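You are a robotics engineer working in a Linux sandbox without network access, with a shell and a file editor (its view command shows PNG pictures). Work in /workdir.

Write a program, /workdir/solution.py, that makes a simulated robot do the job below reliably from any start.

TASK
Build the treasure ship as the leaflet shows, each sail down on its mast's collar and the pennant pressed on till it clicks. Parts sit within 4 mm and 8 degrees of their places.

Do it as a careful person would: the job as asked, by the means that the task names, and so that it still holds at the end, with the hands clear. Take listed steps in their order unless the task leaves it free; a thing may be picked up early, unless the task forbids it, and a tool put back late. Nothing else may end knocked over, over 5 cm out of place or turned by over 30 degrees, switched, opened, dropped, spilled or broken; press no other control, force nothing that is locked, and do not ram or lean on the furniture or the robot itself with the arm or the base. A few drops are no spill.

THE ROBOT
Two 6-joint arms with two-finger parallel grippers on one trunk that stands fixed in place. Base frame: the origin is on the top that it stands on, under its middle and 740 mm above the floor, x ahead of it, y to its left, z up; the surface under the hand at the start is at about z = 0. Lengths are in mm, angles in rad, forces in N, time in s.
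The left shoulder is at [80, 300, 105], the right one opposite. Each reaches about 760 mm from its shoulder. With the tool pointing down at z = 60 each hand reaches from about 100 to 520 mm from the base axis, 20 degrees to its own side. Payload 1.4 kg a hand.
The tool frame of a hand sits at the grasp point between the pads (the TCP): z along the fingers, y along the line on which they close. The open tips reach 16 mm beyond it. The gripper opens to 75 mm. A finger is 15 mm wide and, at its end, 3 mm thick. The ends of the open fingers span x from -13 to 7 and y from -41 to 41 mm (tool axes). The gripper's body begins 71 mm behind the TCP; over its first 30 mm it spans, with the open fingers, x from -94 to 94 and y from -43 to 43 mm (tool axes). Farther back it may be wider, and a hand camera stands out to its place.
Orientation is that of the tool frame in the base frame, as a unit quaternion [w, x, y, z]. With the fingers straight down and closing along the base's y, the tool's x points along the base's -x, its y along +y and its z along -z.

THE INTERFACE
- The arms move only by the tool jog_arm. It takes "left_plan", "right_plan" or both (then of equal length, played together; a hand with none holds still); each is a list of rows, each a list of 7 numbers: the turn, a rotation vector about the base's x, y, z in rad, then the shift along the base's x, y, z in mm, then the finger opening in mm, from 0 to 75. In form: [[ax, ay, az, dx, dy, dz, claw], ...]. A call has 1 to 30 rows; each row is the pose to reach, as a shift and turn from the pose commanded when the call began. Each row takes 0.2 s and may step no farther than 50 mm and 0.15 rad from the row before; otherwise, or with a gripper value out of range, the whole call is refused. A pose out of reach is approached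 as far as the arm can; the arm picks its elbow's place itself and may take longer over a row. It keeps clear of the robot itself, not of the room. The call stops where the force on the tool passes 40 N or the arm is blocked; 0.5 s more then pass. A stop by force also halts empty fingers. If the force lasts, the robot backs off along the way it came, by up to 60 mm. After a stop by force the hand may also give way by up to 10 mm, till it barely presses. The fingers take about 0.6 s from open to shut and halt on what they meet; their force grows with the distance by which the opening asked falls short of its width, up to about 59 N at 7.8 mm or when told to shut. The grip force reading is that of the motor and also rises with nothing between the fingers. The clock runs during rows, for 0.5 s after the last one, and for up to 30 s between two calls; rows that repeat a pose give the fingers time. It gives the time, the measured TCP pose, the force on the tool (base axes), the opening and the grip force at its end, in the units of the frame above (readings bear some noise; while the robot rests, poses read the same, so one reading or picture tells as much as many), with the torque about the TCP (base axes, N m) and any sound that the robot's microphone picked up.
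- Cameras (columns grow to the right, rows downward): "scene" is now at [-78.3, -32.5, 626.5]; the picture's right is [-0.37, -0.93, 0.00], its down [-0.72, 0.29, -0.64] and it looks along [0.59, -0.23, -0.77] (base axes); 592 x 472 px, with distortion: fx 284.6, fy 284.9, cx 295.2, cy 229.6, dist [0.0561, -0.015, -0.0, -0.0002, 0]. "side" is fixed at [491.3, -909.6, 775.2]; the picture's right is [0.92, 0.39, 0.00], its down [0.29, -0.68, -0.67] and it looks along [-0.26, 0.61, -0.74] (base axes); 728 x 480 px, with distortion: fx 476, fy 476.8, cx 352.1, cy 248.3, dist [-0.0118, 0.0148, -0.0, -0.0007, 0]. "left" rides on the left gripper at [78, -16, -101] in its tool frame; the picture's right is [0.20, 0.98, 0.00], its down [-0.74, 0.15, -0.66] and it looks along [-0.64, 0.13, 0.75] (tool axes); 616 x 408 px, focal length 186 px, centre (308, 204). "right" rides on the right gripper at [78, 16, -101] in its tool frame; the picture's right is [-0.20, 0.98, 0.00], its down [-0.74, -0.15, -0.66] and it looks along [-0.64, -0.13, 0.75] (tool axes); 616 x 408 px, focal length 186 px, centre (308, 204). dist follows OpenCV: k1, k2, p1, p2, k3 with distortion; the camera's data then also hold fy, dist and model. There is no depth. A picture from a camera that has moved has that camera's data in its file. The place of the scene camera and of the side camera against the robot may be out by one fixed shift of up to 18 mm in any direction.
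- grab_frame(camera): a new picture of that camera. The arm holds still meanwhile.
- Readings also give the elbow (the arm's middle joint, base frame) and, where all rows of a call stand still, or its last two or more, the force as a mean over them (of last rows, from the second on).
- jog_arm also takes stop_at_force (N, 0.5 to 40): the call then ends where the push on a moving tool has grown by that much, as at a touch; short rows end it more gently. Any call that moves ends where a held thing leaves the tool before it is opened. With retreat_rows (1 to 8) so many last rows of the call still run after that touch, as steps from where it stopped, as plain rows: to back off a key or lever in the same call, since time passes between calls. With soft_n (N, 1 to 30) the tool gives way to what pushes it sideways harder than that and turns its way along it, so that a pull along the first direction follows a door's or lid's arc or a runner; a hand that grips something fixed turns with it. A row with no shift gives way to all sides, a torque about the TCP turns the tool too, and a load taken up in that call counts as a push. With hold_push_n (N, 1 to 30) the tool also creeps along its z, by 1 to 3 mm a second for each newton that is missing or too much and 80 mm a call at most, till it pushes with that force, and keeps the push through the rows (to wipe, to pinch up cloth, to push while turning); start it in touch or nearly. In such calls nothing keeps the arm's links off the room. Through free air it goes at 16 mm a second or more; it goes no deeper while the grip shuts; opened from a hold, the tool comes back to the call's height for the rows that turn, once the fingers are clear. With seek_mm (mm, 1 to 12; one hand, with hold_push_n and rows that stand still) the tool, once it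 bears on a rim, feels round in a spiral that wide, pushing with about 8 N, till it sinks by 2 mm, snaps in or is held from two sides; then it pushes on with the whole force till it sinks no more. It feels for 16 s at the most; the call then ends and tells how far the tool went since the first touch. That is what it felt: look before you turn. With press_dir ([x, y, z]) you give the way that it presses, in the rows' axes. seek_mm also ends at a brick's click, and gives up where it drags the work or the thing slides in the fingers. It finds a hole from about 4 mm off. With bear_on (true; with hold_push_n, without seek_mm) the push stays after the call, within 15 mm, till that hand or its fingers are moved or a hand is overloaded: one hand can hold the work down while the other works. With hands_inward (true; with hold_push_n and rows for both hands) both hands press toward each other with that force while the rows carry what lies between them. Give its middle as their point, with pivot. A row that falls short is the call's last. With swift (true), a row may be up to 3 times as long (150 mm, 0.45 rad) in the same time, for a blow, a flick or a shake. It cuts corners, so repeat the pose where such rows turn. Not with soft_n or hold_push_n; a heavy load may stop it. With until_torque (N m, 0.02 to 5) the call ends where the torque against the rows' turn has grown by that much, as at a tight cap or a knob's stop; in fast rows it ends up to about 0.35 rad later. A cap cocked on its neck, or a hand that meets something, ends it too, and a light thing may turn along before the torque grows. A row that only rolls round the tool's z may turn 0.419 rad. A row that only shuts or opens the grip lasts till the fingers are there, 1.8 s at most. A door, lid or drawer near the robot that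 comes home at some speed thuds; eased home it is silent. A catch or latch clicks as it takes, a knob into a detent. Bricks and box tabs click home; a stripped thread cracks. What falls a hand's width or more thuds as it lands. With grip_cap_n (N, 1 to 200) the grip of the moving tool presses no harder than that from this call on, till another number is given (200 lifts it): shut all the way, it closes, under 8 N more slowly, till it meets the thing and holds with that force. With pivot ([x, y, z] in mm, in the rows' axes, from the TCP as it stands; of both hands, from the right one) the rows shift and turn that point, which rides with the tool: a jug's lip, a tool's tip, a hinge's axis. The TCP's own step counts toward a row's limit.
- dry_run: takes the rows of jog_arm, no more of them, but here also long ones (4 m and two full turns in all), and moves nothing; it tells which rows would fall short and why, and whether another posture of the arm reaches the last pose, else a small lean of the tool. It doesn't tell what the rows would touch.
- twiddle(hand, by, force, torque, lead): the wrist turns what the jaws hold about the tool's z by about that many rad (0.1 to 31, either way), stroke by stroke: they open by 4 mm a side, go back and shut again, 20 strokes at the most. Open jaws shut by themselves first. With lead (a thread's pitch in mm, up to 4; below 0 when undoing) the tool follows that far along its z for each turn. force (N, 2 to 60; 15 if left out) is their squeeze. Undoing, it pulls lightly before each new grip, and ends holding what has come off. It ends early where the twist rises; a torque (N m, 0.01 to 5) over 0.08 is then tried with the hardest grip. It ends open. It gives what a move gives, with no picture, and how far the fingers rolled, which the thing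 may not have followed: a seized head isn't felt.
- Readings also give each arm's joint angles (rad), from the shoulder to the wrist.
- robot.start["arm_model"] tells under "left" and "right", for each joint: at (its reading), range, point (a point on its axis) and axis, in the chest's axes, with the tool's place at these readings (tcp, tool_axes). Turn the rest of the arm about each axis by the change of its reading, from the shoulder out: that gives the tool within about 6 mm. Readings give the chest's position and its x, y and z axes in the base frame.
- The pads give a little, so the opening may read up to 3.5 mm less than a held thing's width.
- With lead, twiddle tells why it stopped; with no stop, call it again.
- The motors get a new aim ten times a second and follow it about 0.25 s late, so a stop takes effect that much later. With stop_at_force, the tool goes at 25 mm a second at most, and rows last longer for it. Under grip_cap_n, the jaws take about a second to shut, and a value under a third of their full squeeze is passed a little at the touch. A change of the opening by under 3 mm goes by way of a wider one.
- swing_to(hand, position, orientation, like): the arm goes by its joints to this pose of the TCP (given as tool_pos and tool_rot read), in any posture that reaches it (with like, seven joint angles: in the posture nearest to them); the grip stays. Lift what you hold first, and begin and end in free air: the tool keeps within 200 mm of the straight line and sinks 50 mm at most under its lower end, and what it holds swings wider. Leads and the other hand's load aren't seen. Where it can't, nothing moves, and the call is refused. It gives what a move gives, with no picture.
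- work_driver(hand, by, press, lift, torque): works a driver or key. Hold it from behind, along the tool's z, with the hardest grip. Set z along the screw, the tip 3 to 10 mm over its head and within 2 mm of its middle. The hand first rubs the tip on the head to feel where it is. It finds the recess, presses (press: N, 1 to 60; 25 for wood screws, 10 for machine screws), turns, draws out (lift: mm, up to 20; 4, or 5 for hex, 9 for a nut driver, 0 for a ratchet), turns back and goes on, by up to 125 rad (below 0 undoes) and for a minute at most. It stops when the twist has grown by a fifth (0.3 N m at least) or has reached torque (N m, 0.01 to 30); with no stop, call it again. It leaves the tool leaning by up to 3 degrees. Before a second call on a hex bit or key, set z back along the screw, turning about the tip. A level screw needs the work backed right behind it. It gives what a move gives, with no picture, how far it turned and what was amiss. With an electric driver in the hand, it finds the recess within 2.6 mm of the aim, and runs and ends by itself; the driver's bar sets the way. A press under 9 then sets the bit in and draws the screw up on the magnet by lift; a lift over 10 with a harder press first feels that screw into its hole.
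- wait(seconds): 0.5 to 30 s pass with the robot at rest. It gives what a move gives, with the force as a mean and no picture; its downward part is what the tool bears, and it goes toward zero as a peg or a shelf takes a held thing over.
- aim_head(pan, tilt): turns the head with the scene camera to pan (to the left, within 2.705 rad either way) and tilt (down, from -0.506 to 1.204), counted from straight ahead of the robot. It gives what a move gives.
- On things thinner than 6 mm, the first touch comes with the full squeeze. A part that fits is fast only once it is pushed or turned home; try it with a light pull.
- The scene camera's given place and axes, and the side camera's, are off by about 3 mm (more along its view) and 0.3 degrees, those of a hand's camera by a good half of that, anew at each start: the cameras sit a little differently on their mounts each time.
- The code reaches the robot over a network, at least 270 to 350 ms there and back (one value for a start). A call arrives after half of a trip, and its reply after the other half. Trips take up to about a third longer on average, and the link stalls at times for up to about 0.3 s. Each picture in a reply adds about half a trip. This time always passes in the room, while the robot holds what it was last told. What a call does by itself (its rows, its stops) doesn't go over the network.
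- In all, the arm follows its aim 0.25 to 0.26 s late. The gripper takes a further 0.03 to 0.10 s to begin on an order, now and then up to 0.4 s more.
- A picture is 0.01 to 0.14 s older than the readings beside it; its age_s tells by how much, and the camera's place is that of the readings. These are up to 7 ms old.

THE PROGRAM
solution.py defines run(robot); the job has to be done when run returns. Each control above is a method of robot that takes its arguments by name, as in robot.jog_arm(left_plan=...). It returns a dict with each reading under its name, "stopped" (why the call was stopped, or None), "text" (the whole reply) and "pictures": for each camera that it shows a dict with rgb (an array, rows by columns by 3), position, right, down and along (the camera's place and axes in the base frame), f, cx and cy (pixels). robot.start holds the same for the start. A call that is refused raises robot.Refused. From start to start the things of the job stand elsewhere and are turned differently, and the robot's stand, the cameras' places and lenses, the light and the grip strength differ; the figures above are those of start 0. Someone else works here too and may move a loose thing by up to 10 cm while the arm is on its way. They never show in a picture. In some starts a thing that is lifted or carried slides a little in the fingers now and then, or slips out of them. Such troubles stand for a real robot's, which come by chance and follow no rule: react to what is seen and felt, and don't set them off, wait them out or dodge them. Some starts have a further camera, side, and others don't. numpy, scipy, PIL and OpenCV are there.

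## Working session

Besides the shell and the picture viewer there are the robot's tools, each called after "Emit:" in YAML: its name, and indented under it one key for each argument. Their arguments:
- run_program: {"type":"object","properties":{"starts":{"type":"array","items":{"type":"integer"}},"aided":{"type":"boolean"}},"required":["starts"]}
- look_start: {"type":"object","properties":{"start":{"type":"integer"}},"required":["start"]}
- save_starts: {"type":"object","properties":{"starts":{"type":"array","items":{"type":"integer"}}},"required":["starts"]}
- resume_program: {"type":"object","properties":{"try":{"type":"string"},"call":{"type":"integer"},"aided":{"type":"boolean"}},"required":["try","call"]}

Start 0 reads:
time_s: 0.0
left_tool_pos: [398.6, 295.1, 119.5]
left_tool_rot: [-0.004, -0.001, 1.0, -0.004]
left_ft_force: [0.5, -0.8, 1.2]
left_moment: [0.01, 0.04, 0.01]
left_grip_width: 74.9
left_gripper_force: 0.0
left_joint angles: [0.009, 0.442, 0.0, 1.307, 1.401, 1.562, 0.01]
left_elbow: [191.0, 298.5, 342.6]
right_tool_pos: [187.8, -626.2, 120.1]
right_tool_rot: [-0.001, 0.004, 1.0, -0.007]
right_ft_force: [-1.2, 0.5, 0.0]
right_moment: [-0.01, 0.02, -0.01]
right_grip_width: 74.8
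right_gripper_force: 0.1
right_joint angles: [-1.082, 0.365, 0.0, 1.414, 1.353, 1.58, -1.077]
right_elbow: [112.9, -399.3, 351.9]
chest position: [-0.1, -0.1, 104.8]
chest axes: [[1.0, 0.0, 0.0], [0.0, 1.0, 0.0], [0.0, 0.0, 1.0]]
head pan, tilt: [-0.379, 0.881]
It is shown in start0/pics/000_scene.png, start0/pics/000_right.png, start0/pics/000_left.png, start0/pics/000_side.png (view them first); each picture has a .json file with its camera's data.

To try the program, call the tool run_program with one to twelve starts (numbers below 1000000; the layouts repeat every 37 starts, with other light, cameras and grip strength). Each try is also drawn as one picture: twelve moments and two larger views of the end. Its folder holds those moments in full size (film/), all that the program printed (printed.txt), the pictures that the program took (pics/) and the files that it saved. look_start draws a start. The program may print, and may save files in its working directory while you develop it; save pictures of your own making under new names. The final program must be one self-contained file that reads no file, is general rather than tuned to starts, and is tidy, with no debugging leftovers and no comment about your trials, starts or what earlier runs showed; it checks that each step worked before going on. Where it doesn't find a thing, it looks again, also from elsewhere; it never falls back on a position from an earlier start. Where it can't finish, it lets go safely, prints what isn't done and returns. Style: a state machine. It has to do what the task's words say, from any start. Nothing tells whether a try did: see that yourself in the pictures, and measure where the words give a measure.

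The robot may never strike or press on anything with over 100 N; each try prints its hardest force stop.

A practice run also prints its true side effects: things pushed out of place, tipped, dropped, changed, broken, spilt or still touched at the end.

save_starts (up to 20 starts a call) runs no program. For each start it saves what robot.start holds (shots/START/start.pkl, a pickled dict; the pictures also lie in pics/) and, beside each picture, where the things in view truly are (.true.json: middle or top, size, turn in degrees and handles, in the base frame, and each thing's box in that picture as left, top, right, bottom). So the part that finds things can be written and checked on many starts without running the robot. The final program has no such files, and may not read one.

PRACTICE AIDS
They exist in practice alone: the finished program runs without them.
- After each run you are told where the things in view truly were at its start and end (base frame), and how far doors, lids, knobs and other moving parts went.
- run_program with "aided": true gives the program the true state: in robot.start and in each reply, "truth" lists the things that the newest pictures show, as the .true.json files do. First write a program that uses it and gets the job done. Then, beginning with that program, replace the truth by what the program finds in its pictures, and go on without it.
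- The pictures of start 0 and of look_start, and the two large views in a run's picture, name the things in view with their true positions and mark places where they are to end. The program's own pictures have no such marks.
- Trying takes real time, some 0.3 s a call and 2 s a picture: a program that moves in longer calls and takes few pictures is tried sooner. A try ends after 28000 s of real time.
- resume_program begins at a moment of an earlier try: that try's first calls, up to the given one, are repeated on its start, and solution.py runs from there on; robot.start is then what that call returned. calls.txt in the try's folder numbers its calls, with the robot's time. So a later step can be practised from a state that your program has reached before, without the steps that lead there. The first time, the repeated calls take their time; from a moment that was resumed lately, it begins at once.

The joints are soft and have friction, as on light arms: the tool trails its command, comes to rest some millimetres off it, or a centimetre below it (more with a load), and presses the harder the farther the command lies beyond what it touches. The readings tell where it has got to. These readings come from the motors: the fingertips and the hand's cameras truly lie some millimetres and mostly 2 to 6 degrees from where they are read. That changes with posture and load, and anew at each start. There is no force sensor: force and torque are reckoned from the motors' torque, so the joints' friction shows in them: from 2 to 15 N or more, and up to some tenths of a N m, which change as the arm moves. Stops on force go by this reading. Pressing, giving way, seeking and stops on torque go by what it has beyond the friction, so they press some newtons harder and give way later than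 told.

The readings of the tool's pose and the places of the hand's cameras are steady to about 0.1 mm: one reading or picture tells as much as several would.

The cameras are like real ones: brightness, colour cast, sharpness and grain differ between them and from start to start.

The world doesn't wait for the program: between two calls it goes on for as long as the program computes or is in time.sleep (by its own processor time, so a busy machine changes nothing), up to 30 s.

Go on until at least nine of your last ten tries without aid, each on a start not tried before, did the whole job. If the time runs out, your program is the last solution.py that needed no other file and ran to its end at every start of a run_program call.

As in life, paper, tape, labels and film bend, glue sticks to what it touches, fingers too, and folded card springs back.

```bash
cd /workdir; ls -laR . | head -50; cat start0/pics/*.json; nproc; free -g; python3 -V; pip list 2>/dev/null
```

```text
.:
total 16
drwxr-xr-x  4 agent agent 4096 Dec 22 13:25 .
drwxr-xr-x 22 root  root  4096 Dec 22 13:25 ..
drwxr-xr-x  2 agent agent 4096 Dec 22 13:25 pics
drwxr-xr-x  3 agent agent 4096 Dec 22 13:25 start0

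./pics:
total 8
drwxr-xr-x 2 agent agent 4096 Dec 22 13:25 .
drwxr-xr-x 4 agent agent 4096 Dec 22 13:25 ..

./start0:
total 12
drwxr-xr-x 3 agent agent 4096 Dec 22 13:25 .
drwxr-xr-x 4 agent agent 4096 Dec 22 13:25 ..
drwxr-xr-x 2 agent agent 4096 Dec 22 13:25 pics

./start0/pics:
total 1404
drwxr-xr-x 2 agent agent   4096 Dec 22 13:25 .
drwxr-xr-x 3 agent agent   4096 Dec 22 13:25 ..
-rw-r--r-- 1 agent agent    194 Jan  1  1970 000_left.json
-rw-r--r-- 1 agent agent 281391 Jan  1  1970 000_left.png
-rw-r--r-- 1 agent agent    197 Jan  1  1970 000_right.json
-rw-r--r-- 1 agent agent 307157 Jan  1  1970 000_right.png
-rw-r--r-- 1 agent agent    270 Jan  1  1970 000_scene.json
-rw-r--r-- 1 agent agent 345465 Jan  1  1970 000_scene.png
-rw-r--r-- 1 agent agent    272 Jan  1  1970 000_side.json
-rw-r--r-- 1 agent agent 474073 Jan  1  1970 000_side.png
{"position": [321.3, 280.0, 221.2], "right": [-0.204, 0.979, -0.0075], "down": [0.7438, 0.1599, 0.6491], "along": [0.6366, 0.1269, -0.7607], "f": 185.9, "cx": 308.0, "cy": 204.0, "age_s": 0.023}{"position": [111.1, -608.8, 221.4], "right": [0.2096, 0.9777, -0.0158], "down": [0.738, -0.1477, 0.6585], "along": [0.6415, -0.1496, -0.7524], "f": 185.9, "cx": 308.0, "cy": 204.0, "age_s": 0.043}{"position": [-78.3, -32.5, 626.5], "right": [-0.3698, -0.9291, 0.0], "down": [-0.7173, 0.2855, -0.6356], "along": [0.5906, -0.235, -0.772], "f": 284.6, "cx": 295.2, "cy": 229.6, "fy": 284.9, "dist": [0.0561, -0.015, -0.0, -0.0002, 0], "model": "radial", "age_s": 0.046}{"position": [491.3, -909.6, 775.2], "right": [0.9189, 0.3945, 0.0], "down": [0.2936, -0.6839, -0.6678], "along": [-0.2635, 0.6137, -0.7443], "f": 476.0, "cx": 352.1, "cy": 248.3, "fy": 476.8, "dist": [-0.0118, 0.0148, -0.0, -0.0007, 0], "model": "radial", "age_s": 0.093}2
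               total        used        free      shared  buff/cache   available
Mem:               3           0           3           0           0           3
Swap:              0           0           0
Python 3.13.15
```

View /workdir/start0/pics/000_scene.png

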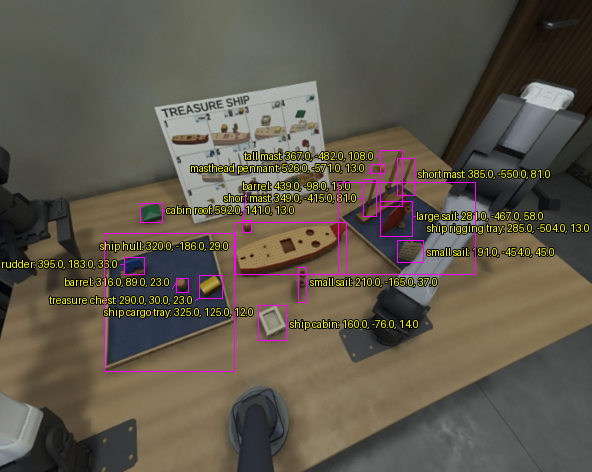

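View /workdir/start0/pics/000_right.png

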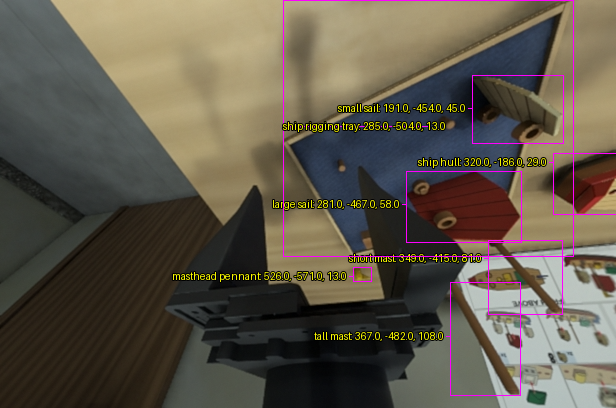

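View /workdir/start0/pics/000_left.png

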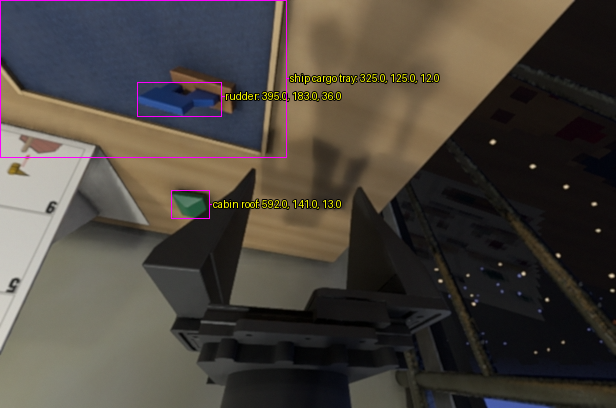

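View /workdir/start0/pics/000_side.png

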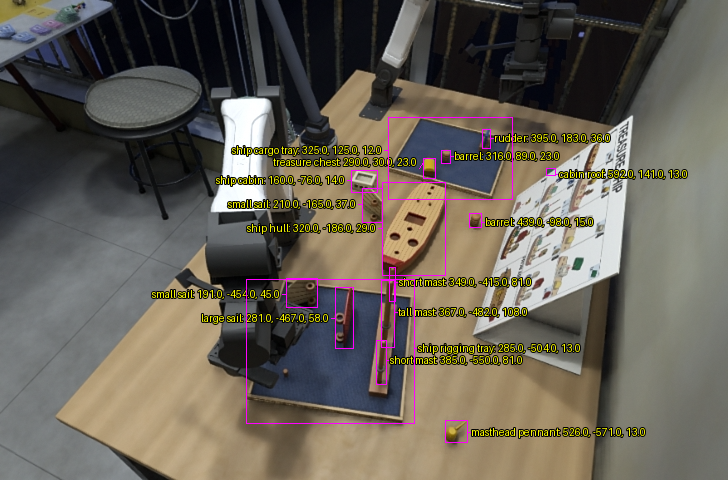

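Emit:
save_starts:
  starts: [0,1,2,3,4,5,6,7,8,9,10,11,12,13,14,15,16,17,18,19]

```text
shots/0: start.pkl, pics/000_scene.true.json, pics/000_right.true.json, pics/000_left.true.json, pics/000_side.true.json
shots/1: start.pkl, pics/000_scene.true.json, pics/000_right.true.json, pics/000_left.true.json, pics/000_side.true.json
shots/2: start.pkl, pics/000_scene.true.json, pics/000_right.true.json, pics/000_left.true.json, pics/000_side.true.json
shots/3: start.pkl, pics/000_scene.true.json, pics/000_right.true.json, pics/000_left.true.json, pics/000_side.true.json
shots/4: start.pkl, pics/000_scene.true.json, pics/000_right.true.json, pics/000_left.true.json, pics/000_side.true.json
shots/5: start.pkl, pics/000_scene.true.json, pics/000_right.true.json, pics/000_left.true.json, pics/000_side.true.json
shots/6: start.pkl, pics/000_scene.true.json, pics/000_right.true.json, pics/000_left.true.json, pics/000_side.true.json
shots/7: start.pkl, pics/000_scene.true.json, pics/000_right.true.json, pics/000_left.true.json, pics/000_side.true.json
shots/8: start.pkl, pics/000_scene.true.json, pics/000_right.true.json, pics/000_left.true.json, pics/000_side.true.json
shots/9: start.pkl, pics/000_scene.true.json, pics/000_right.true.json, pics/000_left.true.json, pics/000_side.true.json
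shots/10: start.pkl, pics/000_scene.true.json, pics/000_right.true.json, pics/000_left.true.json, pics/000_side.true.json
shots/11: start.pkl, pics/000_scene.true.json, pics/000_right.true.json, pics/000_left.true.json, pics/000_side.true.json
shots/12: start.pkl, pics/000_scene.true.json, pics/000_right.true.json, pics/000_left.true.json, pics/000_side.true.json
shots/13: start.pkl, pics/000_scene.true.json, pics/000_right.true.json, pics/000_left.true.json, pics/000_side.true.json
shots/14: start.pkl, pics/000_scene.true.json, pics/000_right.true.json, pics/000_left.true.json, pics/000_side.true.json
shots/15: start.pkl, pics/000_scene.true.json, pics/000_right.true.json, pics/000_left.true.json, pics/000_side.true.json
shots/16: start.pkl, pics/000_scene.true.json, pics/000_right.true.json, pics/000_left.true.json, pics/000_side.true.json
shots/17: start.pkl, pics/000_scene.true.json, pics/000_right.true.json, pics/000_left.true.json, pics/000_side.true.json
shots/18: start.pkl, pics/000_scene.true.json, pics/000_right.true.json, pics/000_left.true.json, pics/000_side.true.json
shots/19: start.pkl, pics/000_scene.true.json, pics/000_right.true.json, pics/000_left.true.json, pics/000_side.true.json
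```

```bash
cd /workdir; ls -R shots/0; cat shots/0/pics/*scene.true.json; python3 -c "
import numpy,scipy,cv2,PIL;print(numpy.__version__,scipy.__version__,cv2.__version__,PIL.__version__)"; python3 -c "help('modules')" 2>/dev/null | tail -80; which gcc g++ cc clang
```

```text
shots/0:
pics
start.pkl

shots/0/pics:
000_left.json
000_left.png
000_left.true.json
000_right.json
000_right.png
000_right.true.json
000_scene.json
000_scene.png
000_scene.true.json
000_side.json
000_side.png
000_side.true.json
{"time_s": 0.0, "things": [{"name": "ship hull", "centre": [320.0, -186.0, 29.0], "size": [282.0, 86.0, 58.0], "yaw": -92.0, "tilt": 0, "foot_top_z": [0.0, 58.0], "box": [235, 222, 346, 274]}, {"name": "short mast", "centre": [349.0, -415.0, 81.0], "size": [15.0, 15.0, 146.0], "yaw": -75.0, "tilt": 0, "foot_top_z": [8.0, 154.0], "box": [363, 179, 376, 216]}, {"name": "small sail", "centre": [210.0, -165.0, 37.0], "size": [59.0, 19.0, 74.0], "yaw": -23.0, "tilt": 0, "foot_top_z": [0.0, 74.0], "box": [298, 267, 306, 302]}, {"name": "tall mast", "centre": [367.0, -482.0, 108.0], "size": [17.0, 17.0, 200.0], "yaw": -75.0, "tilt": 0, "foot_top_z": [8.0, 208.0], "box": [380, 150, 402, 206]}, {"name": "large sail", "centre": [281.0, -467.0, 58.0], "size": [90.0, 21.0, 100.0], "yaw": -75.0, "tilt": 0, "foot_top_z": [8.0, 108.0], "box": [380, 201, 412, 236]}, {"name": "short mast", "centre": [385.0, -550.0, 81.0], "size": [15.0, 15.0, 146.0], "yaw": -75.0, "tilt": 0, "foot_top_z": [8.0, 154.0], "box": [397, 158, 414, 195]}, {"name": "small sail", "centre": [191.0, -454.0, 45.0], "size": [59.0, 19.0, 74.0], "yaw": 45.0, "tilt": 0, "foot_top_z": [8.0, 82.0], "box": [397, 240, 423, 262]}, {"name": "ship cabin", "centre": [160.0, -76.0, 14.0], "size": [42.0, 52.0, 28.0], "yaw": -86.0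, "tilt": 0, "foot_top_z": [0.0, 28.0], "box": [258, 305, 286, 340]}, {"name": "cabin roof", "centre": [592.0, 141.0, 13.0], "size": [48.0, 56.0, 26.0], "yaw": -85.0, "tilt": 0, "foot_top_z": [0.0, 26.0], "box": [140, 203, 162, 222]}, {"name": "treasure chest", "centre": [290.0, 30.0, 23.0], "size": [28.0, 40.0, 29.0], "yaw": 17.0, "tilt": 0, "foot_top_z": [8.0, 37.0], "box": [199, 275, 222, 298]}, {"name": "barrel", "centre": [316.0, 89.0, 23.0], "size": [20.0, 20.0, 30.0], "yaw": -118.0, "tilt": 0, "foot_top_z": [8.0, 38.0], "box": [176, 278, 188, 292]}, {"name": "barrel", "centre": [439.0, -98.0, 15.0], "size": [20.0, 20.0, 30.0], "yaw": -9.0, "tilt": 0, "foot_top_z": [0.0, 30.0], "box": [242, 220, 251, 232]}, {"name": "rudder", "centre": [395.0, 183.0, 36.0], "size": [43.0, 6.0, 56.0], "yaw": -90.0, "tilt": 1, "foot_top_z": [7.0, 65.0], "box": [124, 257, 144, 274]}, {"name": "masthead pennant", "centre": [526.0, -571.0, 13.0], "size": [42.0, 16.0, 26.0], "yaw": -121.0, "tilt": 0, "foot_top_z": [0.0, 26.0], "box": [371, 164, 385, 173]}, {"name": "ship rigging tray", "centre": [285.0, -504.0, 13.0], "size": [250.0, 260.0, 26.0], "yaw": -75.0, "tilt": 0, "foot_top_z": [0.0, 26.0], "box": [338, 182, 475, 274]}, {"name": "ship cargo tray", "centre": [325.0, 125.0, 12.0], "size": [250.0, 260.0, 24.0], "yaw": -90.0, "tilt": 0, "foot_top_z": [0.0, 24.0], "box": [104, 233, 234, 371]}]}2.3.5 1.16.1 4.12.0 12.3.0
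__future__          _string             fileinput           resource
__hello__           _strptime           fnmatch             rlcompleter
__phello__          _struct             fractions           robot_link
_abc                _suggestions        fsspec              runpy
_aix_support        _symtable           ftplib              sched
_android_support    _sysconfig          functools           scipy
_apple_support      _sysconfigdata__linux_x86_64-linux-gnu gc                  secrets
_ast                _testbuffer         genericpath         select
_asyncio            _testcapi           getopt              selectors
_bisect             _testclinic         getpass             shelve
_blake2             _testclinic_limited gettext             shlex
_bz2                _testexternalinspection glfw                shutil
_codecs             _testimportmultiple glob                signal
_codecs_cn          _testinternalcapi   graphlib            site
_codecs_hk          _testlimitedcapi    grp                 smtplib
_codecs_iso2022     _testmultiphase     gzip                socket
_codecs_jp          _testsinglephase    hashlib             socketserver
_codecs_kr          _thread             heapq               sqlite3
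_codecs_tw          _threading_local    hmac                sre_compile
_collections        _tokenize           html                sre_constants
_collections_abc    _tracemalloc        http                sre_parse
_colorize           _typing             idlelib             ssl
_compat_pickle      _uuid               imaplib             stat
_compression        _warnings           importlib           statistics
_contextvars        _weakref            importlib_resources string
_csv                _weakrefset         inspect             stringprep
_ctypes             _xxtestfuzz         io                  struct
_ctypes_test        _zoneinfo           ipaddress           subprocess
_curses             abc                 itertools           symtable
_curses_panel       absl                json                sys
_datetime           antigravity         keyword             sysconfig
_dbm                argparse            linecache           syslog
_decimal            array               locale              tabnanny
_elementtree        ast                 logging             tarfile
_functools          asyncio             lzma                tempfile
_gdbm               atexit              mailbox             termios
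_hashlib            base64              marshal             test
_heapq              bdb                 math                textwrap
_imp                binascii            mimetypes           this
_interpchannels     bisect              mmap                threading
_interpqueues       builtins            modulefinder        time
_interpreters       bz2                 mujoco              timeit
_io                 cProfile            multiprocessing     tkinter
_ios_support        calendar            netrc               token
_json               cmath               ntpath              tokenize
_locale             cmd                 nturl2path          tomllib
_lsprof             code                numbers             trace
_lzma               codecs              numpy               traceback
_markupbase         codeop              opcode              tracemalloc
_md5                collections         operator            tty
_multibytecodec     colorsys            optparse            turtle
_multiprocessing    compileall          os                  turtledemo
_opcode             concurrent          pathlib             types
_opcode_metadata    configparser        pdb                 typing
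_operator           contextlib          pickle              typing_extensions
_osx_support        contextvars         pickletools         unicodedata
_pickle             copy                pkgutil             unittest
_posixshmem         copyreg             platform            urllib
_posixsubprocess    csv                 plistlib            uuid
_py_abc             ctypes              poplib              venv
_pydatetime         curses              posix               warnings
_pydecimal          cv2                 posixpath           wave
_pyio               dataclasses         pprint              weakref
_pylong             datetime            profile             webbrowser
_pyrepl             dbm                 pstats              wsgiref
_queue              decimal             pty                 xml
_random             difflib             pwd                 xmlrpc
_sha1               dis                 py_compile          xxlimited
_sha2               doctest             pyclbr              xxlimited_35
_sha3               email               pydoc               xxsubtype
_signal             encodings           pydoc_data          zipapp
_sitebuiltins       ensurepip           pyexpat             zipfile
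_socket             enum                queue               zipimport
_sqlite3            errno               quopri              zipp
_sre                etils               random              zlib
_ssl                faulthandler        re                  zoneinfo

Enter any module name to get more help.  Or, type "modules spam" to search
for modules whose name or summary contain the string "spam".
which: no gcc in (/usr/local/sbin:/usr/local/bin:/usr/sbin:/usr/bin:/sbin:/bin)
which: no g++ in (/usr/local/sbin:/usr/local/bin:/usr/sbin:/usr/bin:/sbin:/bin)
which: no cc in (/usr/local/sbin:/usr/local/bin:/usr/sbin:/usr/bin:/sbin:/bin)
which: no clang in (/usr/local/sbin:/usr/local/bin:/usr/sbin:/usr/bin:/sbin:/bin)
```

```bash
cd /workdir; python3 -c "
import pickle,json,glob
s=pickle.load(open('shots/0/start.pkl','rb'))
for k,v in s.items():
    if k=='pictures':
        for c,p in v.items(): print(c,{a:(b if a!='rgb' else b.shape) for a,b in p.items()})
    else: print(k,':',v)
for i in range(20):
    T={}
    for f in glob.glob(f'shots/{i}/pics/*.true.json'):
        for t in json.load(open(f))['things']:
            T[(t['name'],tuple(t['centre']))]=t
    print('--',i)
    for k in sorted(T):
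        t=T[k]; print('  ',t['name'],t['centre'],t['size'],t['yaw'],t['tilt'],{a:b for a,b in t.items() if a not in('name','centre','size','yaw','tilt','box','foot_top_z')} or '')
" | head -200
```

```text
stopped : None
text : time_s: 0.0
left_tool_pos: [398.6, 295.1, 119.5]
left_tool_rot: [-0.004, -0.001, 1.0, -0.004]
left_ft_force: [0.5, -0.8, 1.2]
left_moment: [0.01, 0.04, 0.01]
left_grip_width: 74.9
left_gripper_force: 0.0
left_joint angles: [0.009, 0.442, 0.0, 1.307, 1.401, 1.562, 0.01]
left_elbow: [191.0, 298.5, 342.6]
right_tool_pos: [187.8, -626.2, 120.1]
right_tool_rot: [-0.001, 0.004, 1.0, -0.007]
right_ft_force: [-1.2, 0.5, 0.0]
right_moment: [-0.01, 0.02, -0.01]
right_grip_width: 74.8
right_gripper_force: 0.1
right_joint angles: [-1.082, 0.365, 0.0, 1.414, 1.353, 1.58, -1.077]
right_elbow: [112.9, -399.3, 351.9]
chest position: [-0.1, -0.1, 104.8]
chest axes: [[1.0, 0.0, 0.0], [0.0, 1.0, 0.0], [0.0, 0.0, 1.0]]
head pan, tilt: [-0.379, 0.881]
time_s : 0.0
left_tool_pos : [398.6, 295.1, 119.5]
left_tool_rot : [-0.004, -0.001, 1.0, -0.004]
left_ft_force : [0.5, -0.8, 1.2]
left_moment : [0.01, 0.04, 0.01]
left_grip_width : 74.9
left_gripper_force : 0.0
left_joint angles : [0.009, 0.442, 0.0, 1.307, 1.401, 1.562, 0.01]
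left_elbow : [191.0, 298.5, 342.6]
right_tool_pos : [187.8, -626.2, 120.1]
right_tool_rot : [-0.001, 0.004, 1.0, -0.007]
right_ft_force : [-1.2, 0.5, 0.0]
right_moment : [-0.01, 0.02, -0.01]
right_grip_width : 74.8
right_gripper_force : 0.1
right_joint angles : [-1.082, 0.365, 0.0, 1.414, 1.353, 1.58, -1.077]
right_elbow : [112.9, -399.3, 351.9]
chest position : [-0.1, -0.1, 104.8]
chest axes : [[1.0, 0.0, 0.0], [0.0, 1.0, 0.0], [0.0, 0.0, 1.0]]
head pan, tilt : [-0.379, 0.881]
scene {'position': array([-78.3, -32.5, 626.5]), 'right': array([-0.3698, -0.9291,  0.    ]), 'down': array([-0.7173,  0.2855, -0.6356]), 'along': array([ 0.5906, -0.235 , -0.772 ]), 'f': 284.6, 'cx': 295.2, 'cy': 229.6, 'fy': 284.9, 'dist': array([ 0.0561, -0.015 , -0.    , -0.0002,  0.    ]), 'model': 'radial', 'age_s': 0.046, 'rgb': (472, 592, 3)}
right {'position': array([ 111.1, -608.8,  221.4]), 'right': array([ 0.2096,  0.9777, -0.0158]), 'down': array([ 0.738 , -0.1477,  0.6585]), 'along': array([ 0.6415, -0.1496, -0.7524]), 'f': 185.9, 'cx': 308.0, 'cy': 204.0, 'age_s': 0.043, 'rgb': (408, 616, 3)}
left {'position': array([321.3, 280. , 221.2]), 'right': array([-0.204 ,  0.979 , -0.0075]), 'down': array([0.7438, 0.1599, 0.6491]), 'along': array([ 0.6366,  0.1269, -0.7607]), 'f': 185.9, 'cx': 308.0, 'cy': 204.0, 'age_s': 0.023, 'rgb': (408, 616, 3)}
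side {'position': array([ 491.3, -909.6,  775.2]), 'right': array([0.9189, 0.3945, 0.    ]), 'down': array([ 0.2936, -0.6839, -0.6678]), 'along': array([-0.2635,  0.6137, -0.7443]), 'f': 476.0, 'cx': 352.1, 'cy': 248.3, 'fy': 476.8, 'dist': array([-0.0118,  0.0148, -0.    , -0.0007,  0.    ]), 'model': 'radial', 'age_s': 0.093, 'rgb': (480, 728, 3)}
arm_model : {'left': {'at': [0.00873, 0.44192, 0.0, 1.30655, 1.40202, 1.56259, 0.01012], 'range': [[-2.58309, 3.01942], [-1.53589, 2.05949], [0.0, 0.0], [0.03491, 3.05433], [-1.53589, 1.53589], [0.03491, 3.10669], [-2.05949, 2.05949]], 'point': [[60.0, 300.0, -40.9], [80.0, 299.8, 0.0], [80.0, 299.8, 0.0], [192.9, 298.8, 238.7], [444.6, 296.6, 254.4], [483.5, 296.3, 180.1], [443.7, 296.4, 145.1]], 'axis': [[0.0, 0.0, -1.0], [0.0087, 1.0, 0.0], [0.0, 0.0, 0.0], [0.0087, 1.0, 0.0], [0.0087, 1.0, 0.0], [0.9999, -0.0087, -0.0089], [0.009, 0.0082, 0.9999]], 'slides': [False, False, False, False, False, False, False], 'tcp': [398.5, 295.3, 14.5], 'tool_axes': [[-1.0, -0.0014, 0.009], [-0.0015, 1.0, -0.0082], [-0.009, -0.0082, -0.9999]]}, 'right': {'at': [-1.08298, 0.36442, 0.0, 1.41284, 1.35228, 1.57917, -1.07617], 'range': [[-2.58309, 3.01942], [-1.53589, 2.05949], [0.0, 0.0], [0.03491, 3.05433], [-1.53589, 1.53589], [0.03491, 3.10669], [-2.05949, 2.05949]], 'point': [[60.0, -300.0, -40.9], [69.4, -317.7, 0.0], [69.4, -317.7, 0.0], [113.5, -400.8, 246.7], [231.7, -623.4, 255.2], [250.6, -659.1, 181.7], [232.0, -624.7, 145.9]], 'axis': [[0.0, 0.0, 1.0], [0.8833, 0.4688, 0.0], [0.0, 0.0, 0.0], [0.8833, 0.4688, 0.0], [0.8833, 0.4688, 0.0], [-0.4687, 0.8833, -0.012], [-0.0017, -0.0145, -0.9999]], 'slides': [False, False, False, False, False, False, False], 'tcp': [187.8, -626.3, 15.0], 'tool_axes': [[-1.0, 0.0068, 0.0016], [0.0068, 0.9999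, -0.0145], [-0.0017, -0.0145, -0.9999]]}}
-- 0
   barrel [316.0, 89.0, 23.0] [20.0, 20.0, 30.0] -118.0 0 
   barrel [439.0, -98.0, 15.0] [20.0, 20.0, 30.0] -9.0 0 
   cabin roof [592.0, 141.0, 13.0] [48.0, 56.0, 26.0] -85.0 0 
   large sail [281.0, -467.0, 58.0] [90.0, 21.0, 100.0] -75.0 0 
   masthead pennant [526.0, -571.0, 13.0] [42.0, 16.0, 26.0] -121.0 0 
   rudder [395.0, 183.0, 36.0] [43.0, 6.0, 56.0] -90.0 1 
   ship cabin [160.0, -76.0, 14.0] [42.0, 52.0, 28.0] -86.0 0 
   ship cargo tray [325.0, 125.0, 12.0] [250.0, 260.0, 24.0] -90.0 0 
   ship hull [320.0, -186.0, 29.0] [282.0, 86.0, 58.0] -92.0 0 
   ship rigging tray [285.0, -504.0, 13.0] [250.0, 260.0, 26.0] -75.0 0 
   short mast [349.0, -415.0, 81.0] [15.0, 15.0, 146.0] -75.0 0 
   short mast [385.0, -550.0, 81.0] [15.0, 15.0, 146.0] -75.0 0 
   small sail [191.0, -454.0, 45.0] [59.0, 19.0, 74.0] 45.0 0 
   small sail [210.0, -165.0, 37.0] [59.0, 19.0, 74.0] -23.0 0 
   tall mast [367.0, -482.0, 108.0] [17.0, 17.0, 200.0] -75.0 0 
   treasure chest [290.0, 30.0, 23.0] [28.0, 40.0, 29.0] 17.0 0 
-- 1
   barrel [202.0, 122.0, 15.0] [20.0, 20.0, 30.0] -125.0 0 
   barrel [460.0, 21.0, 15.0] [20.0, 20.0, 30.0] -163.0 0 
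   cabin roof [352.0, 349.0, 21.0] [48.0, 56.0, 26.0] -34.0 0 
   large sail [318.0, -270.0, 58.0] [90.0, 21.0, 100.0] -81.0 0 
   masthead pennant [199.0, -300.0, 21.0] [42.0, 16.0, 26.0] 21.0 0 
   rudder [414.0, 337.0, 36.0] [43.0, 6.0, 56.0] -94.0 1 
   ship cabin [244.0, 212.0, 22.0] [42.0, 52.0, 28.0] 109.0 0 
   ship cargo tray [340.0, 285.0, 12.0] [250.0, 260.0, 24.0] -94.0 0 
   ship hull [282.0, 8.0, 29.0] [282.0, 86.0, 58.0] 177.0 0 
   ship rigging tray [318.0, -308.0, 13.0] [250.0, 260.0, 26.0] -81.0 0 
   short mast [391.0, -225.0, 81.0] [15.0, 15.0, 146.0] -80.0 1 
   short mast [413.0, -363.0, 81.0] [15.0, 15.0, 146.0] -81.0 0 
   small sail [250.0, -89.0, 37.0] [59.0, 19.0, 74.0] 91.0 0 
   small sail [279.0, -338.0, 45.0] [59.0, 19.0, 74.0] 141.0 0 
   tall mast [402.0, -294.0, 108.0] [17.0, 17.0, 200.0] -81.0 0 
   treasure chest [295.0, 102.0, 15.0] [28.0, 40.0, 29.0] -176.0 0 
-- 2
   barrel [257.0, 176.0, 23.0] [20.0, 20.0, 30.0] -16.0 0 
   barrel [417.0, -121.0, 15.0] [20.0, 20.0, 30.0] 49.0 0 
   cabin roof [289.0, 40.0, 21.0] [48.0, 56.0, 26.0] -171.0 0 
   large sail [274.0, -500.0, 58.0] [90.0, 21.0, 100.0] -78.0 0 
   masthead pennant [288.0, -581.0, 21.0] [42.0, 16.0, 26.0] 78.0 0 
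   rudder [345.0, 133.0, 36.0] [43.0, 6.0, 56.0] -90.0 1 
   ship cabin [523.0, 82.0, 14.0] [42.0, 52.0, 28.0] -49.0 0 
   ship cargo tray [275.0, 75.0, 12.0] [250.0, 260.0, 24.0] -90.0 0 
   ship hull [303.0, -211.0, 29.0] [282.0, 86.0, 58.0] -88.0 0 
   ship rigging tray [275.0, -538.0, 13.0] [250.0, 260.0, 26.0] -78.0 0 
   short mast [344.0, -451.0, 81.0] [15.0, 15.0, 146.0] -78.0 0 
   short mast [373.0, -588.0, 81.0] [15.0, 15.0, 146.0] -78.0 0 
   small sail [34.0, -489.0, 37.0] [59.0, 19.0, 74.0] 43.0 0 
   small sail [162.0, -221.0, 37.0] [59.0, 19.0, 74.0] -109.0 0 
   tall mast [358.0, -520.0, 108.0] [17.0, 17.0, 200.0] -78.0 0 
   treasure chest [252.0, 119.0, 23.0] [28.0, 40.0, 29.0] -24.0 0 
-- 3
   barrel [99.0, 156.0, 15.0] [20.0, 20.0, 30.0] 128.0 0 
   barrel [343.0, 257.0, 23.0] [20.0, 20.0, 30.0] -89.0 0 
   cabin roof [584.0, 329.0, 13.0] [48.0, 56.0, 26.0] 35.0 0 
   large sail [301.0, -222.0, 58.0] [90.0, 21.0, 100.0] -96.0 0 
   masthead pennant [419.0, 82.0, 13.0] [42.0, 16.0, 26.0] -61.0 0 
   rudder [391.0, 388.0, 36.0] [43.0, 6.0, 56.0] -89.0 1 
   ship cabin [193.0, 142.0, 14.0] [42.0, 52.0, 28.0] 63.0 0 
   ship cargo tray [322.0, 329.0, 12.0] [250.0, 260.0, 24.0] -89.0 0 
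   ship hull [314.0, 37.0, 29.0] [282.0, 86.0, 58.0] 90.0 0 
   ship rigging tray [291.0, -258.0, 13.0] [250.0, 260.0, 26.0] -96.0 0 
   short mast [369.0, -336.0, 81.0] [15.0, 15.0, 146.0] -96.0 0 
   short mast [382.0, -196.0, 81.0] [15.0, 15.0, 146.0] -96.0 0 
   small sail [300.0, -310.0, 45.0] [59.0, 19.0, 74.0] 118.0 0 
   small sail [418.0, -432.0, 37.0] [59.0, 19.0, 74.0] 160.0 0 
   tall mast [375.0, -266.0, 108.0] [17.0, 17.0, 200.0] -96.0 0 
   treasure chest [156.0, -11.0, 15.0] [28.0, 40.0, 29.0] -152.0 0 
-- 4
   barrel [139.0, 204.0, 15.0] [20.0, 20.0, 30.0] -55.0 0 
   barrel [234.0, 333.0, 23.0] [20.0, 20.0, 30.0] -134.0 0 
   cabin roof [546.0, 319.0, 13.0] [48.0, 56.0, 26.0] -79.0 0 
   large sail [331.0, -248.0, 58.0] [90.0, 21.0, 100.0] -90.0 0 
   masthead pennant [133.0, -262.0, 13.0] [42.0, 16.0, 26.0] 111.0 0 
   rudder [395.0, 383.0, 36.0] [43.0, 6.0, 56.0] -90.0 1 
   ship cabin [219.0, 86.0, 14.0] [42.0, 52.0, 28.0] -174.0 0 
   ship cargo tray [325.0, 325.0, 12.0] [250.0, 260.0, 24.0] -90.0 0 
   ship hull [342.0, 8.0, 29.0] [282.0, 86.0, 58.0] -102.0 0 
   ship rigging tray [325.0, -285.0, 13.0] [250.0, 260.0, 26.0] -90.0 0 
   short mast [410.0, -355.0, 81.0] [15.0, 15.0, 146.0] -90.0 0 
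   short mast [410.0, -215.0, 81.0] [15.0, 15.0, 146.0] -90.0 0 
   small sail [211.0, -118.0, 37.0] [59.0, 19.0, 74.0] -9.0 0 
   small sail [533.0, -437.0, 37.0] [59.0, 19.0, 74.0] -174.0 0 
   tall mast [410.0, -285.0, 108.0] [17.0, 17.0, 200.0] -90.0 0 
   treasure chest [235.0, 7.0, 15.0] [28.0, 40.0, 29.0] 172.0 0 
-- 5
   barrel [160.0, 173.0, 15.0] [20.0, 20.0, 30.0] 123.0 0 
   barrel [427.0, 408.0, 15.0] [20.0, 20.0, 30.0] -22.0 0 
   cabin roof [320.0, 304.0, 21.0] [48.0, 56.0, 26.0] 29.0 0 
   large sail [281.0, -198.0, 58.0] [90.0, 21.0, 100.0] -90.0 0 
   masthead pennant [459.0, -319.0, 13.0] [42.0, 16.0, 26.0] -72.0 0 
   rudder [353.0, 450.0, 36.0] [43.0, 6.0, 56.0] -89.0 1 
   ship cabin [240.0, 481.0, 22.0] [42.0, 52.0, 28.0] -106.0 0 
   ship cargo tray [285.0, 390.0, 12.0] [250.0, 260.0, 24.0] -89.0 0 
   ship hull [274.0, 66.0, 29.0] [282.0, 86.0, 58.0] -87.0 0 
   ship rigging tray [275.0, -235.0, 13.0] [250.0, 260.0, 26.0] -90.0 0 
   short mast [360.0, -305.0, 81.0] [15.0, 15.0, 146.0] -90.0 0 
   short mast [360.0, -165.0, 81.0] [15.0, 15.0, 146.0] -90.0 0 
   small sail [125.0, -21.0, 37.0] [59.0, 19.0, 74.0] -23.0 0 
   small sail [128.0, 122.0, 37.0] [59.0, 19.0, 74.0] -19.0 0 
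   tall mast [360.0, -235.0, 108.0] [17.0, 17.0, 200.0] -90.0 0 
   treasure chest [182.0, 37.0, 15.0] [28.0, 40.0, 29.0] -5.0 0 
-- 6
   barrel [173.0, 255.0, 15.0] [20.0, 20.0, 30.0] 123.0 0 
   barrel [454.0, 335.0, 15.0] [20.0, 20.0, 30.0] -125.0 0 
   cabin roof [77.0, 442.0, 13.0] [48.0, 56.0, 26.0] 55.0 0 
   large sail [339.0, -50.0, 58.0] [90.0, 21.0, 100.0] -90.0 0 
   masthead pennant [103.0, 86.0, 13.0] [42.0, 16.0, 26.0] -27.0 0 
   rudder [403.0, 593.0, 36.0] [43.0, 6.0, 56.0] -92.0 1 
   ship cabin [248.0, 625.0, 22.0] [42.0, 52.0, 28.0] 116.0 0 
   ship hull [301.0, 215.0, 29.0] [282.0, 86.0, 58.0] 82.0 0 
   ship rigging tray [333.0, -87.0, 13.0] [250.0, 260.0, 26.0] -90.0 0 
   short mast [417.0, -16.0, 81.0] [15.0, 15.0, 146.0] -90.0 0 
   short mast [418.0, -156.0, 81.0] [15.0, 15.0, 146.0] -90.0 0 
   small sail [154.0, -86.0, 37.0] [59.0, 19.0, 74.0] 87.0 0 
   small sail [434.0, 100.0, 37.0] [59.0, 19.0, 74.0] -89.0 0 
   tall mast [418.0, -86.0, 108.0] [17.0, 17.0, 200.0] -90.0 0 
   treasure chest [430.0, 468.0, 23.0] [28.0, 40.0, 29.0] 13.0 0 
   treasure ship leaflet [586.0, 200.0, 133.0] [420.0, 193.0, 265.0] -91.0 0 
-- 7
   barrel [143.0, 369.0, 15.0] [20.0, 20.0, 30.0] 157.0 0 
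   barrel [265.0, -87.0, 15.0] [20.0, 20.0, 30.0] -116.0 0 
   cabin roof [182.0, 106.0, 13.0] [48.0, 56.0, 26.0] -97.0 0 
   large sail [345.0, -247.0, 58.0] [90.0, 21.0, 100.0] -91.0 0 
   masthead pennant [236.0, -237.0, 21.0] [42.0, 16.0, 26.0] -10.0 0 
   rudder [405.0, 393.0, 36.0] [43.0, 6.0, 56.0] -96.0 1 
   ship cabin [152.0, 259.0, 14.0] [42.0, 52.0, 28.0] 125.0 0 
   ship cargo tray [329.0, 343.0, 12.0] [250.0, 260.0, 24.0] -96.0 0 
   ship hull [338.0, 31.0, 29.0] [282.0, 86.0, 58.0] -89.0 0 
   ship rigging tray [338.0, -284.0, 13.0] [250.0, 260.0, 26.0] -91.0 0 
   short mast [422.0, -355.0, 81.0] [15.0, 15.0, 146.0] -91.0 0 
   short mast [424.0, -215.0, 81.0] [15.0, 15.0, 146.0] -91.0 0 
   small sail [111.0, -123.0, 37.0] [59.0, 19.0, 74.0] -128.0 0 
   small sail [162.0, -272.0, 37.0] [59.0, 19.0, 74.0] -76.0 0 
   tall mast [423.0, -285.0, 108.0] [17.0, 17.0, 200.0] -91.0 0 
   treasure chest [244.0, 164.0, 15.0] [28.0, 40.0, 29.0] 95.0 0 
-- 8
   barrel [181.0, 136.0, 15.0] [20.0, 20.0, 30.0] -180.0 0 
   barrel [254.0, 246.0, 23.0] [20.0, 20.0, 30.0] 124.0 0 
   cabin roof [491.0, 228.0, 16.0] [48.0, 56.0, 26.0] 148.0 10 
   large sail [348.0, -334.0, 58.0] [90.0, 21.0, 100.0] -88.0 0 
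   masthead pennant [480.0, -404.0, 13.0] [42.0, 16.0, 26.0] -75.0 0 
   rudder [284.0, 298.0, 36.0] [43.0, 6.0, 56.0] 1.0 1 
   ship cabin [162.0, 65.0, 14.0] [42.0, 52.0, 28.0] -91.0 0 
   ship cargo tray [344.0, 230.0, 12.0] [250.0, 260.0, 24.0] 1.0 0 
   ship hull [381.0, -78.0, 29.0] [282.0, 86.0, 58.0] -96.0 0 
   ship rigging tray [343.0, -372.0, 13.0] [250.0, 260.0, 26.0] -88.0 0 
   short mast [425.0, -298.0, 81.0] [15.0, 15.0, 146.0] -88.0 0 
   short mast [430.0, -439.0, 81.0] [15.0, 15.0, 146.0] -88.0 0 
   small sail [169.0, -195.0, 37.0] [59.0, 19.0, 74.0] 17.0 0 
   small sail [330.0, -560.0, 37.0] [59.0, 19.0, 74.0] 30.0 0 
   tall mast [428.0, -369.0, 108.0] [17.0, 17.0, 200.0] -88.0 0 
   treasure chest [244.0, -44.0, 15.0] [28.0, 40.0, 29.0] 169.0 0 
-- 9Traceback (most recent call last):
  File "<string>", line 15, in <module>
    t=T[k]; print('  ',t['name'],t['centre'],t['size'],t['yaw'],t['tilt'],{a:b for a,b in t.items() if a not in('name','centre','size','yaw','tilt','box','foot_top_z')} or '')
            ~~~~~^^^^^^^^^^^^^^^^^^^^^^^^^^^^^^^^^^^^^^^^^^^^^^^^^^^^^^^^^^^^^^^^^^^^^^^^^^^^^^^^^^^^^^^^^^^^^^^^^^^^^^^^^^^^^^^^^^^^^^^^^^^^^^^^^^^^^^^^^^^^^^^^^^^^^^^^^^^^^^
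BrokenPipeError: [Errno 32] Broken pipe
```

```bash
cd /workdir; mkdir -p tmp; python3 -c "
import cv2,numpy as np
ims=[cv2.imread(f'shots/{i}/pics/000_scene.png') for i in range(20)]
print([i.shape for i in ims])
ims=[cv2.resize(i,(592,472)) for i in ims]
cv2.imwrite('tmp/a.png',np.vstack([np.hstack(ims[r*3:r*3+3]) for r in range(3)]))
cv2.imwrite('tmp/b.png',np.vstack([np.hstack(ims[9+r*3:9+r*3+3]) for r in range(3)]))
"
```

```text
[(472, 592, 3), (472, 592, 3), (472, 592, 3), (472, 592, 3), (472, 592, 3), (472, 592, 3), (472, 592, 3), (472, 592, 3), (472, 592, 3), (472, 592, 3), (472, 592, 3), (472, 592, 3), (472, 592, 3), (472, 592, 3), (472, 592, 3), (472, 592, 3), (472, 592, 3), (472, 592, 3), (472, 592, 3), (472, 592, 3)]
```

View /workdir/tmp/a.png

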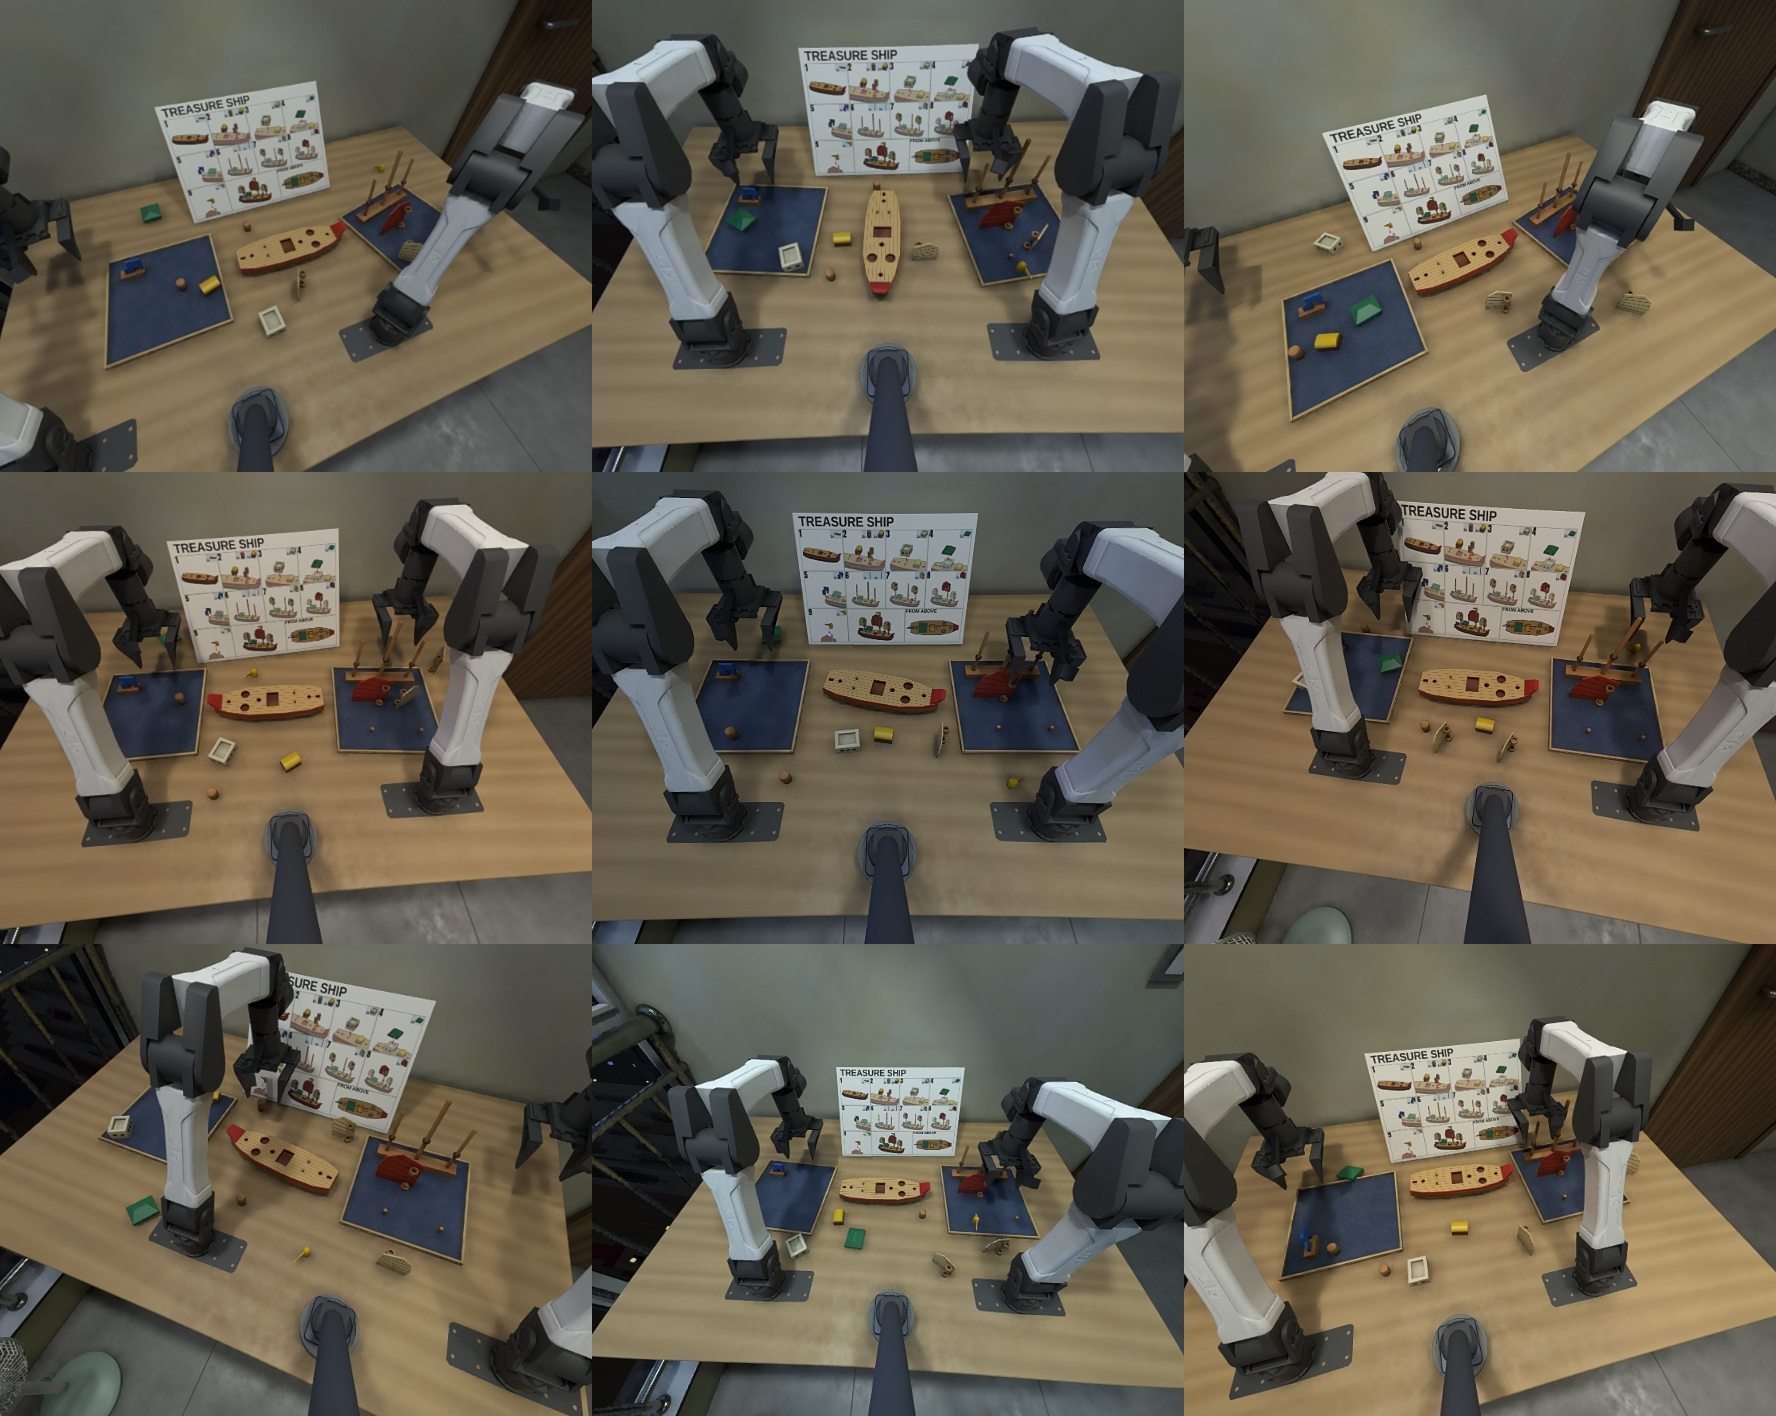

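Emit:
save_starts:
  starts: [20,21,22,23,24,25,26,27,28,29,30,31,32,33,34,35,36]

```text
shots/20: start.pkl, pics/000_scene.true.json, pics/000_right.true.json, pics/000_left.true.json, pics/000_side.true.json
shots/21: start.pkl, pics/000_scene.true.json, pics/000_right.true.json, pics/000_left.true.json, pics/000_side.true.json
shots/22: start.pkl, pics/000_scene.true.json, pics/000_right.true.json, pics/000_left.true.json, pics/000_side.true.json
shots/23: start.pkl, pics/000_scene.true.json, pics/000_right.true.json, pics/000_left.true.json, pics/000_side.true.json
shots/24: start.pkl, pics/000_scene.true.json, pics/000_right.true.json, pics/000_left.true.json, pics/000_side.true.json
shots/25: start.pkl, pics/000_scene.true.json, pics/000_right.true.json, pics/000_left.true.json, pics/000_side.true.json
shots/26: start.pkl, pics/000_scene.true.json, pics/000_right.true.json, pics/000_left.true.json, pics/000_side.true.json
shots/27: start.pkl, pics/000_scene.true.json, pics/000_right.true.json, pics/000_left.true.json, pics/000_side.true.json
shots/28: start.pkl, pics/000_scene.true.json, pics/000_right.true.json, pics/000_left.true.json, pics/000_side.true.json
shots/29: start.pkl, pics/000_scene.true.json, pics/000_right.true.json, pics/000_left.true.json, pics/000_side.true.json
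shots/30: start.pkl, pics/000_scene.true.json, pics/000_right.true.json, pics/000_left.true.json, pics/000_side.true.json
shots/31: start.pkl, pics/000_scene.true.json, pics/000_right.true.json, pics/000_left.true.json, pics/000_side.true.json
shots/32: start.pkl, pics/000_scene.true.json, pics/000_right.true.json, pics/000_left.true.json, pics/000_side.true.json
shots/33: start.pkl, pics/000_scene.true.json, pics/000_right.true.json, pics/000_left.true.json, pics/000_side.true.json
shots/34: start.pkl, pics/000_scene.true.json, pics/000_right.true.json, pics/000_left.true.json, pics/000_side.true.json
shots/35: start.pkl, pics/000_scene.true.json, pics/000_right.true.json, pics/000_left.true.json, pics/000_side.true.json
shots/36: start.pkl, pics/000_scene.true.json, pics/000_right.true.json, pics/000_left.true.json, pics/000_side.true.json
```

Emit:
look_start:
  start: 4

```text
time_s: 0.0
left_tool_pos: [397.5, 295.0, 124.8]
left_tool_rot: [-0.007, -0.001, 1.0, -0.004]
left_ft_force: [-0.6, 0.3, -0.1]
left_moment: [-0.01, -0.01, 0.05]
left_grip_width: 74.9
left_gripper_force: 0.1
left_joint angles: [0.009, 0.445, 0.0, 1.283, 1.428, 1.562, 0.01]
left_elbow: [195.3, 298.4, 343.4]
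right_tool_pos: [305.6, -296.2, 126.0]
right_tool_rot: [-0.007, -0.007, 1.0, 0.004]
right_ft_force: [-1.0, 1.3, 0.4]
right_moment: [0.03, 0.0, 0.03]
right_grip_width: 74.9
right_gripper_force: 0.0
right_joint angles: [0.01, 0.079, 0.0, 1.744, 1.333, 1.562, -0.003]
right_elbow: [99.6, -298.7, 370.5]
chest position: [0.0, -0.0, 105.1]
chest axes: [[1.0, 0.0, 0.0], [0.0, 1.0, 0.0], [0.0, 0.0, 1.0]]
head pan, tilt: [0.0, 0.981]
pictures: runs/003_start4/pics/000_scene.png, runs/003_start4/pics/000_right.png, runs/003_start4/pics/000_left.png, runs/003_start4/pics/000_side.png
```

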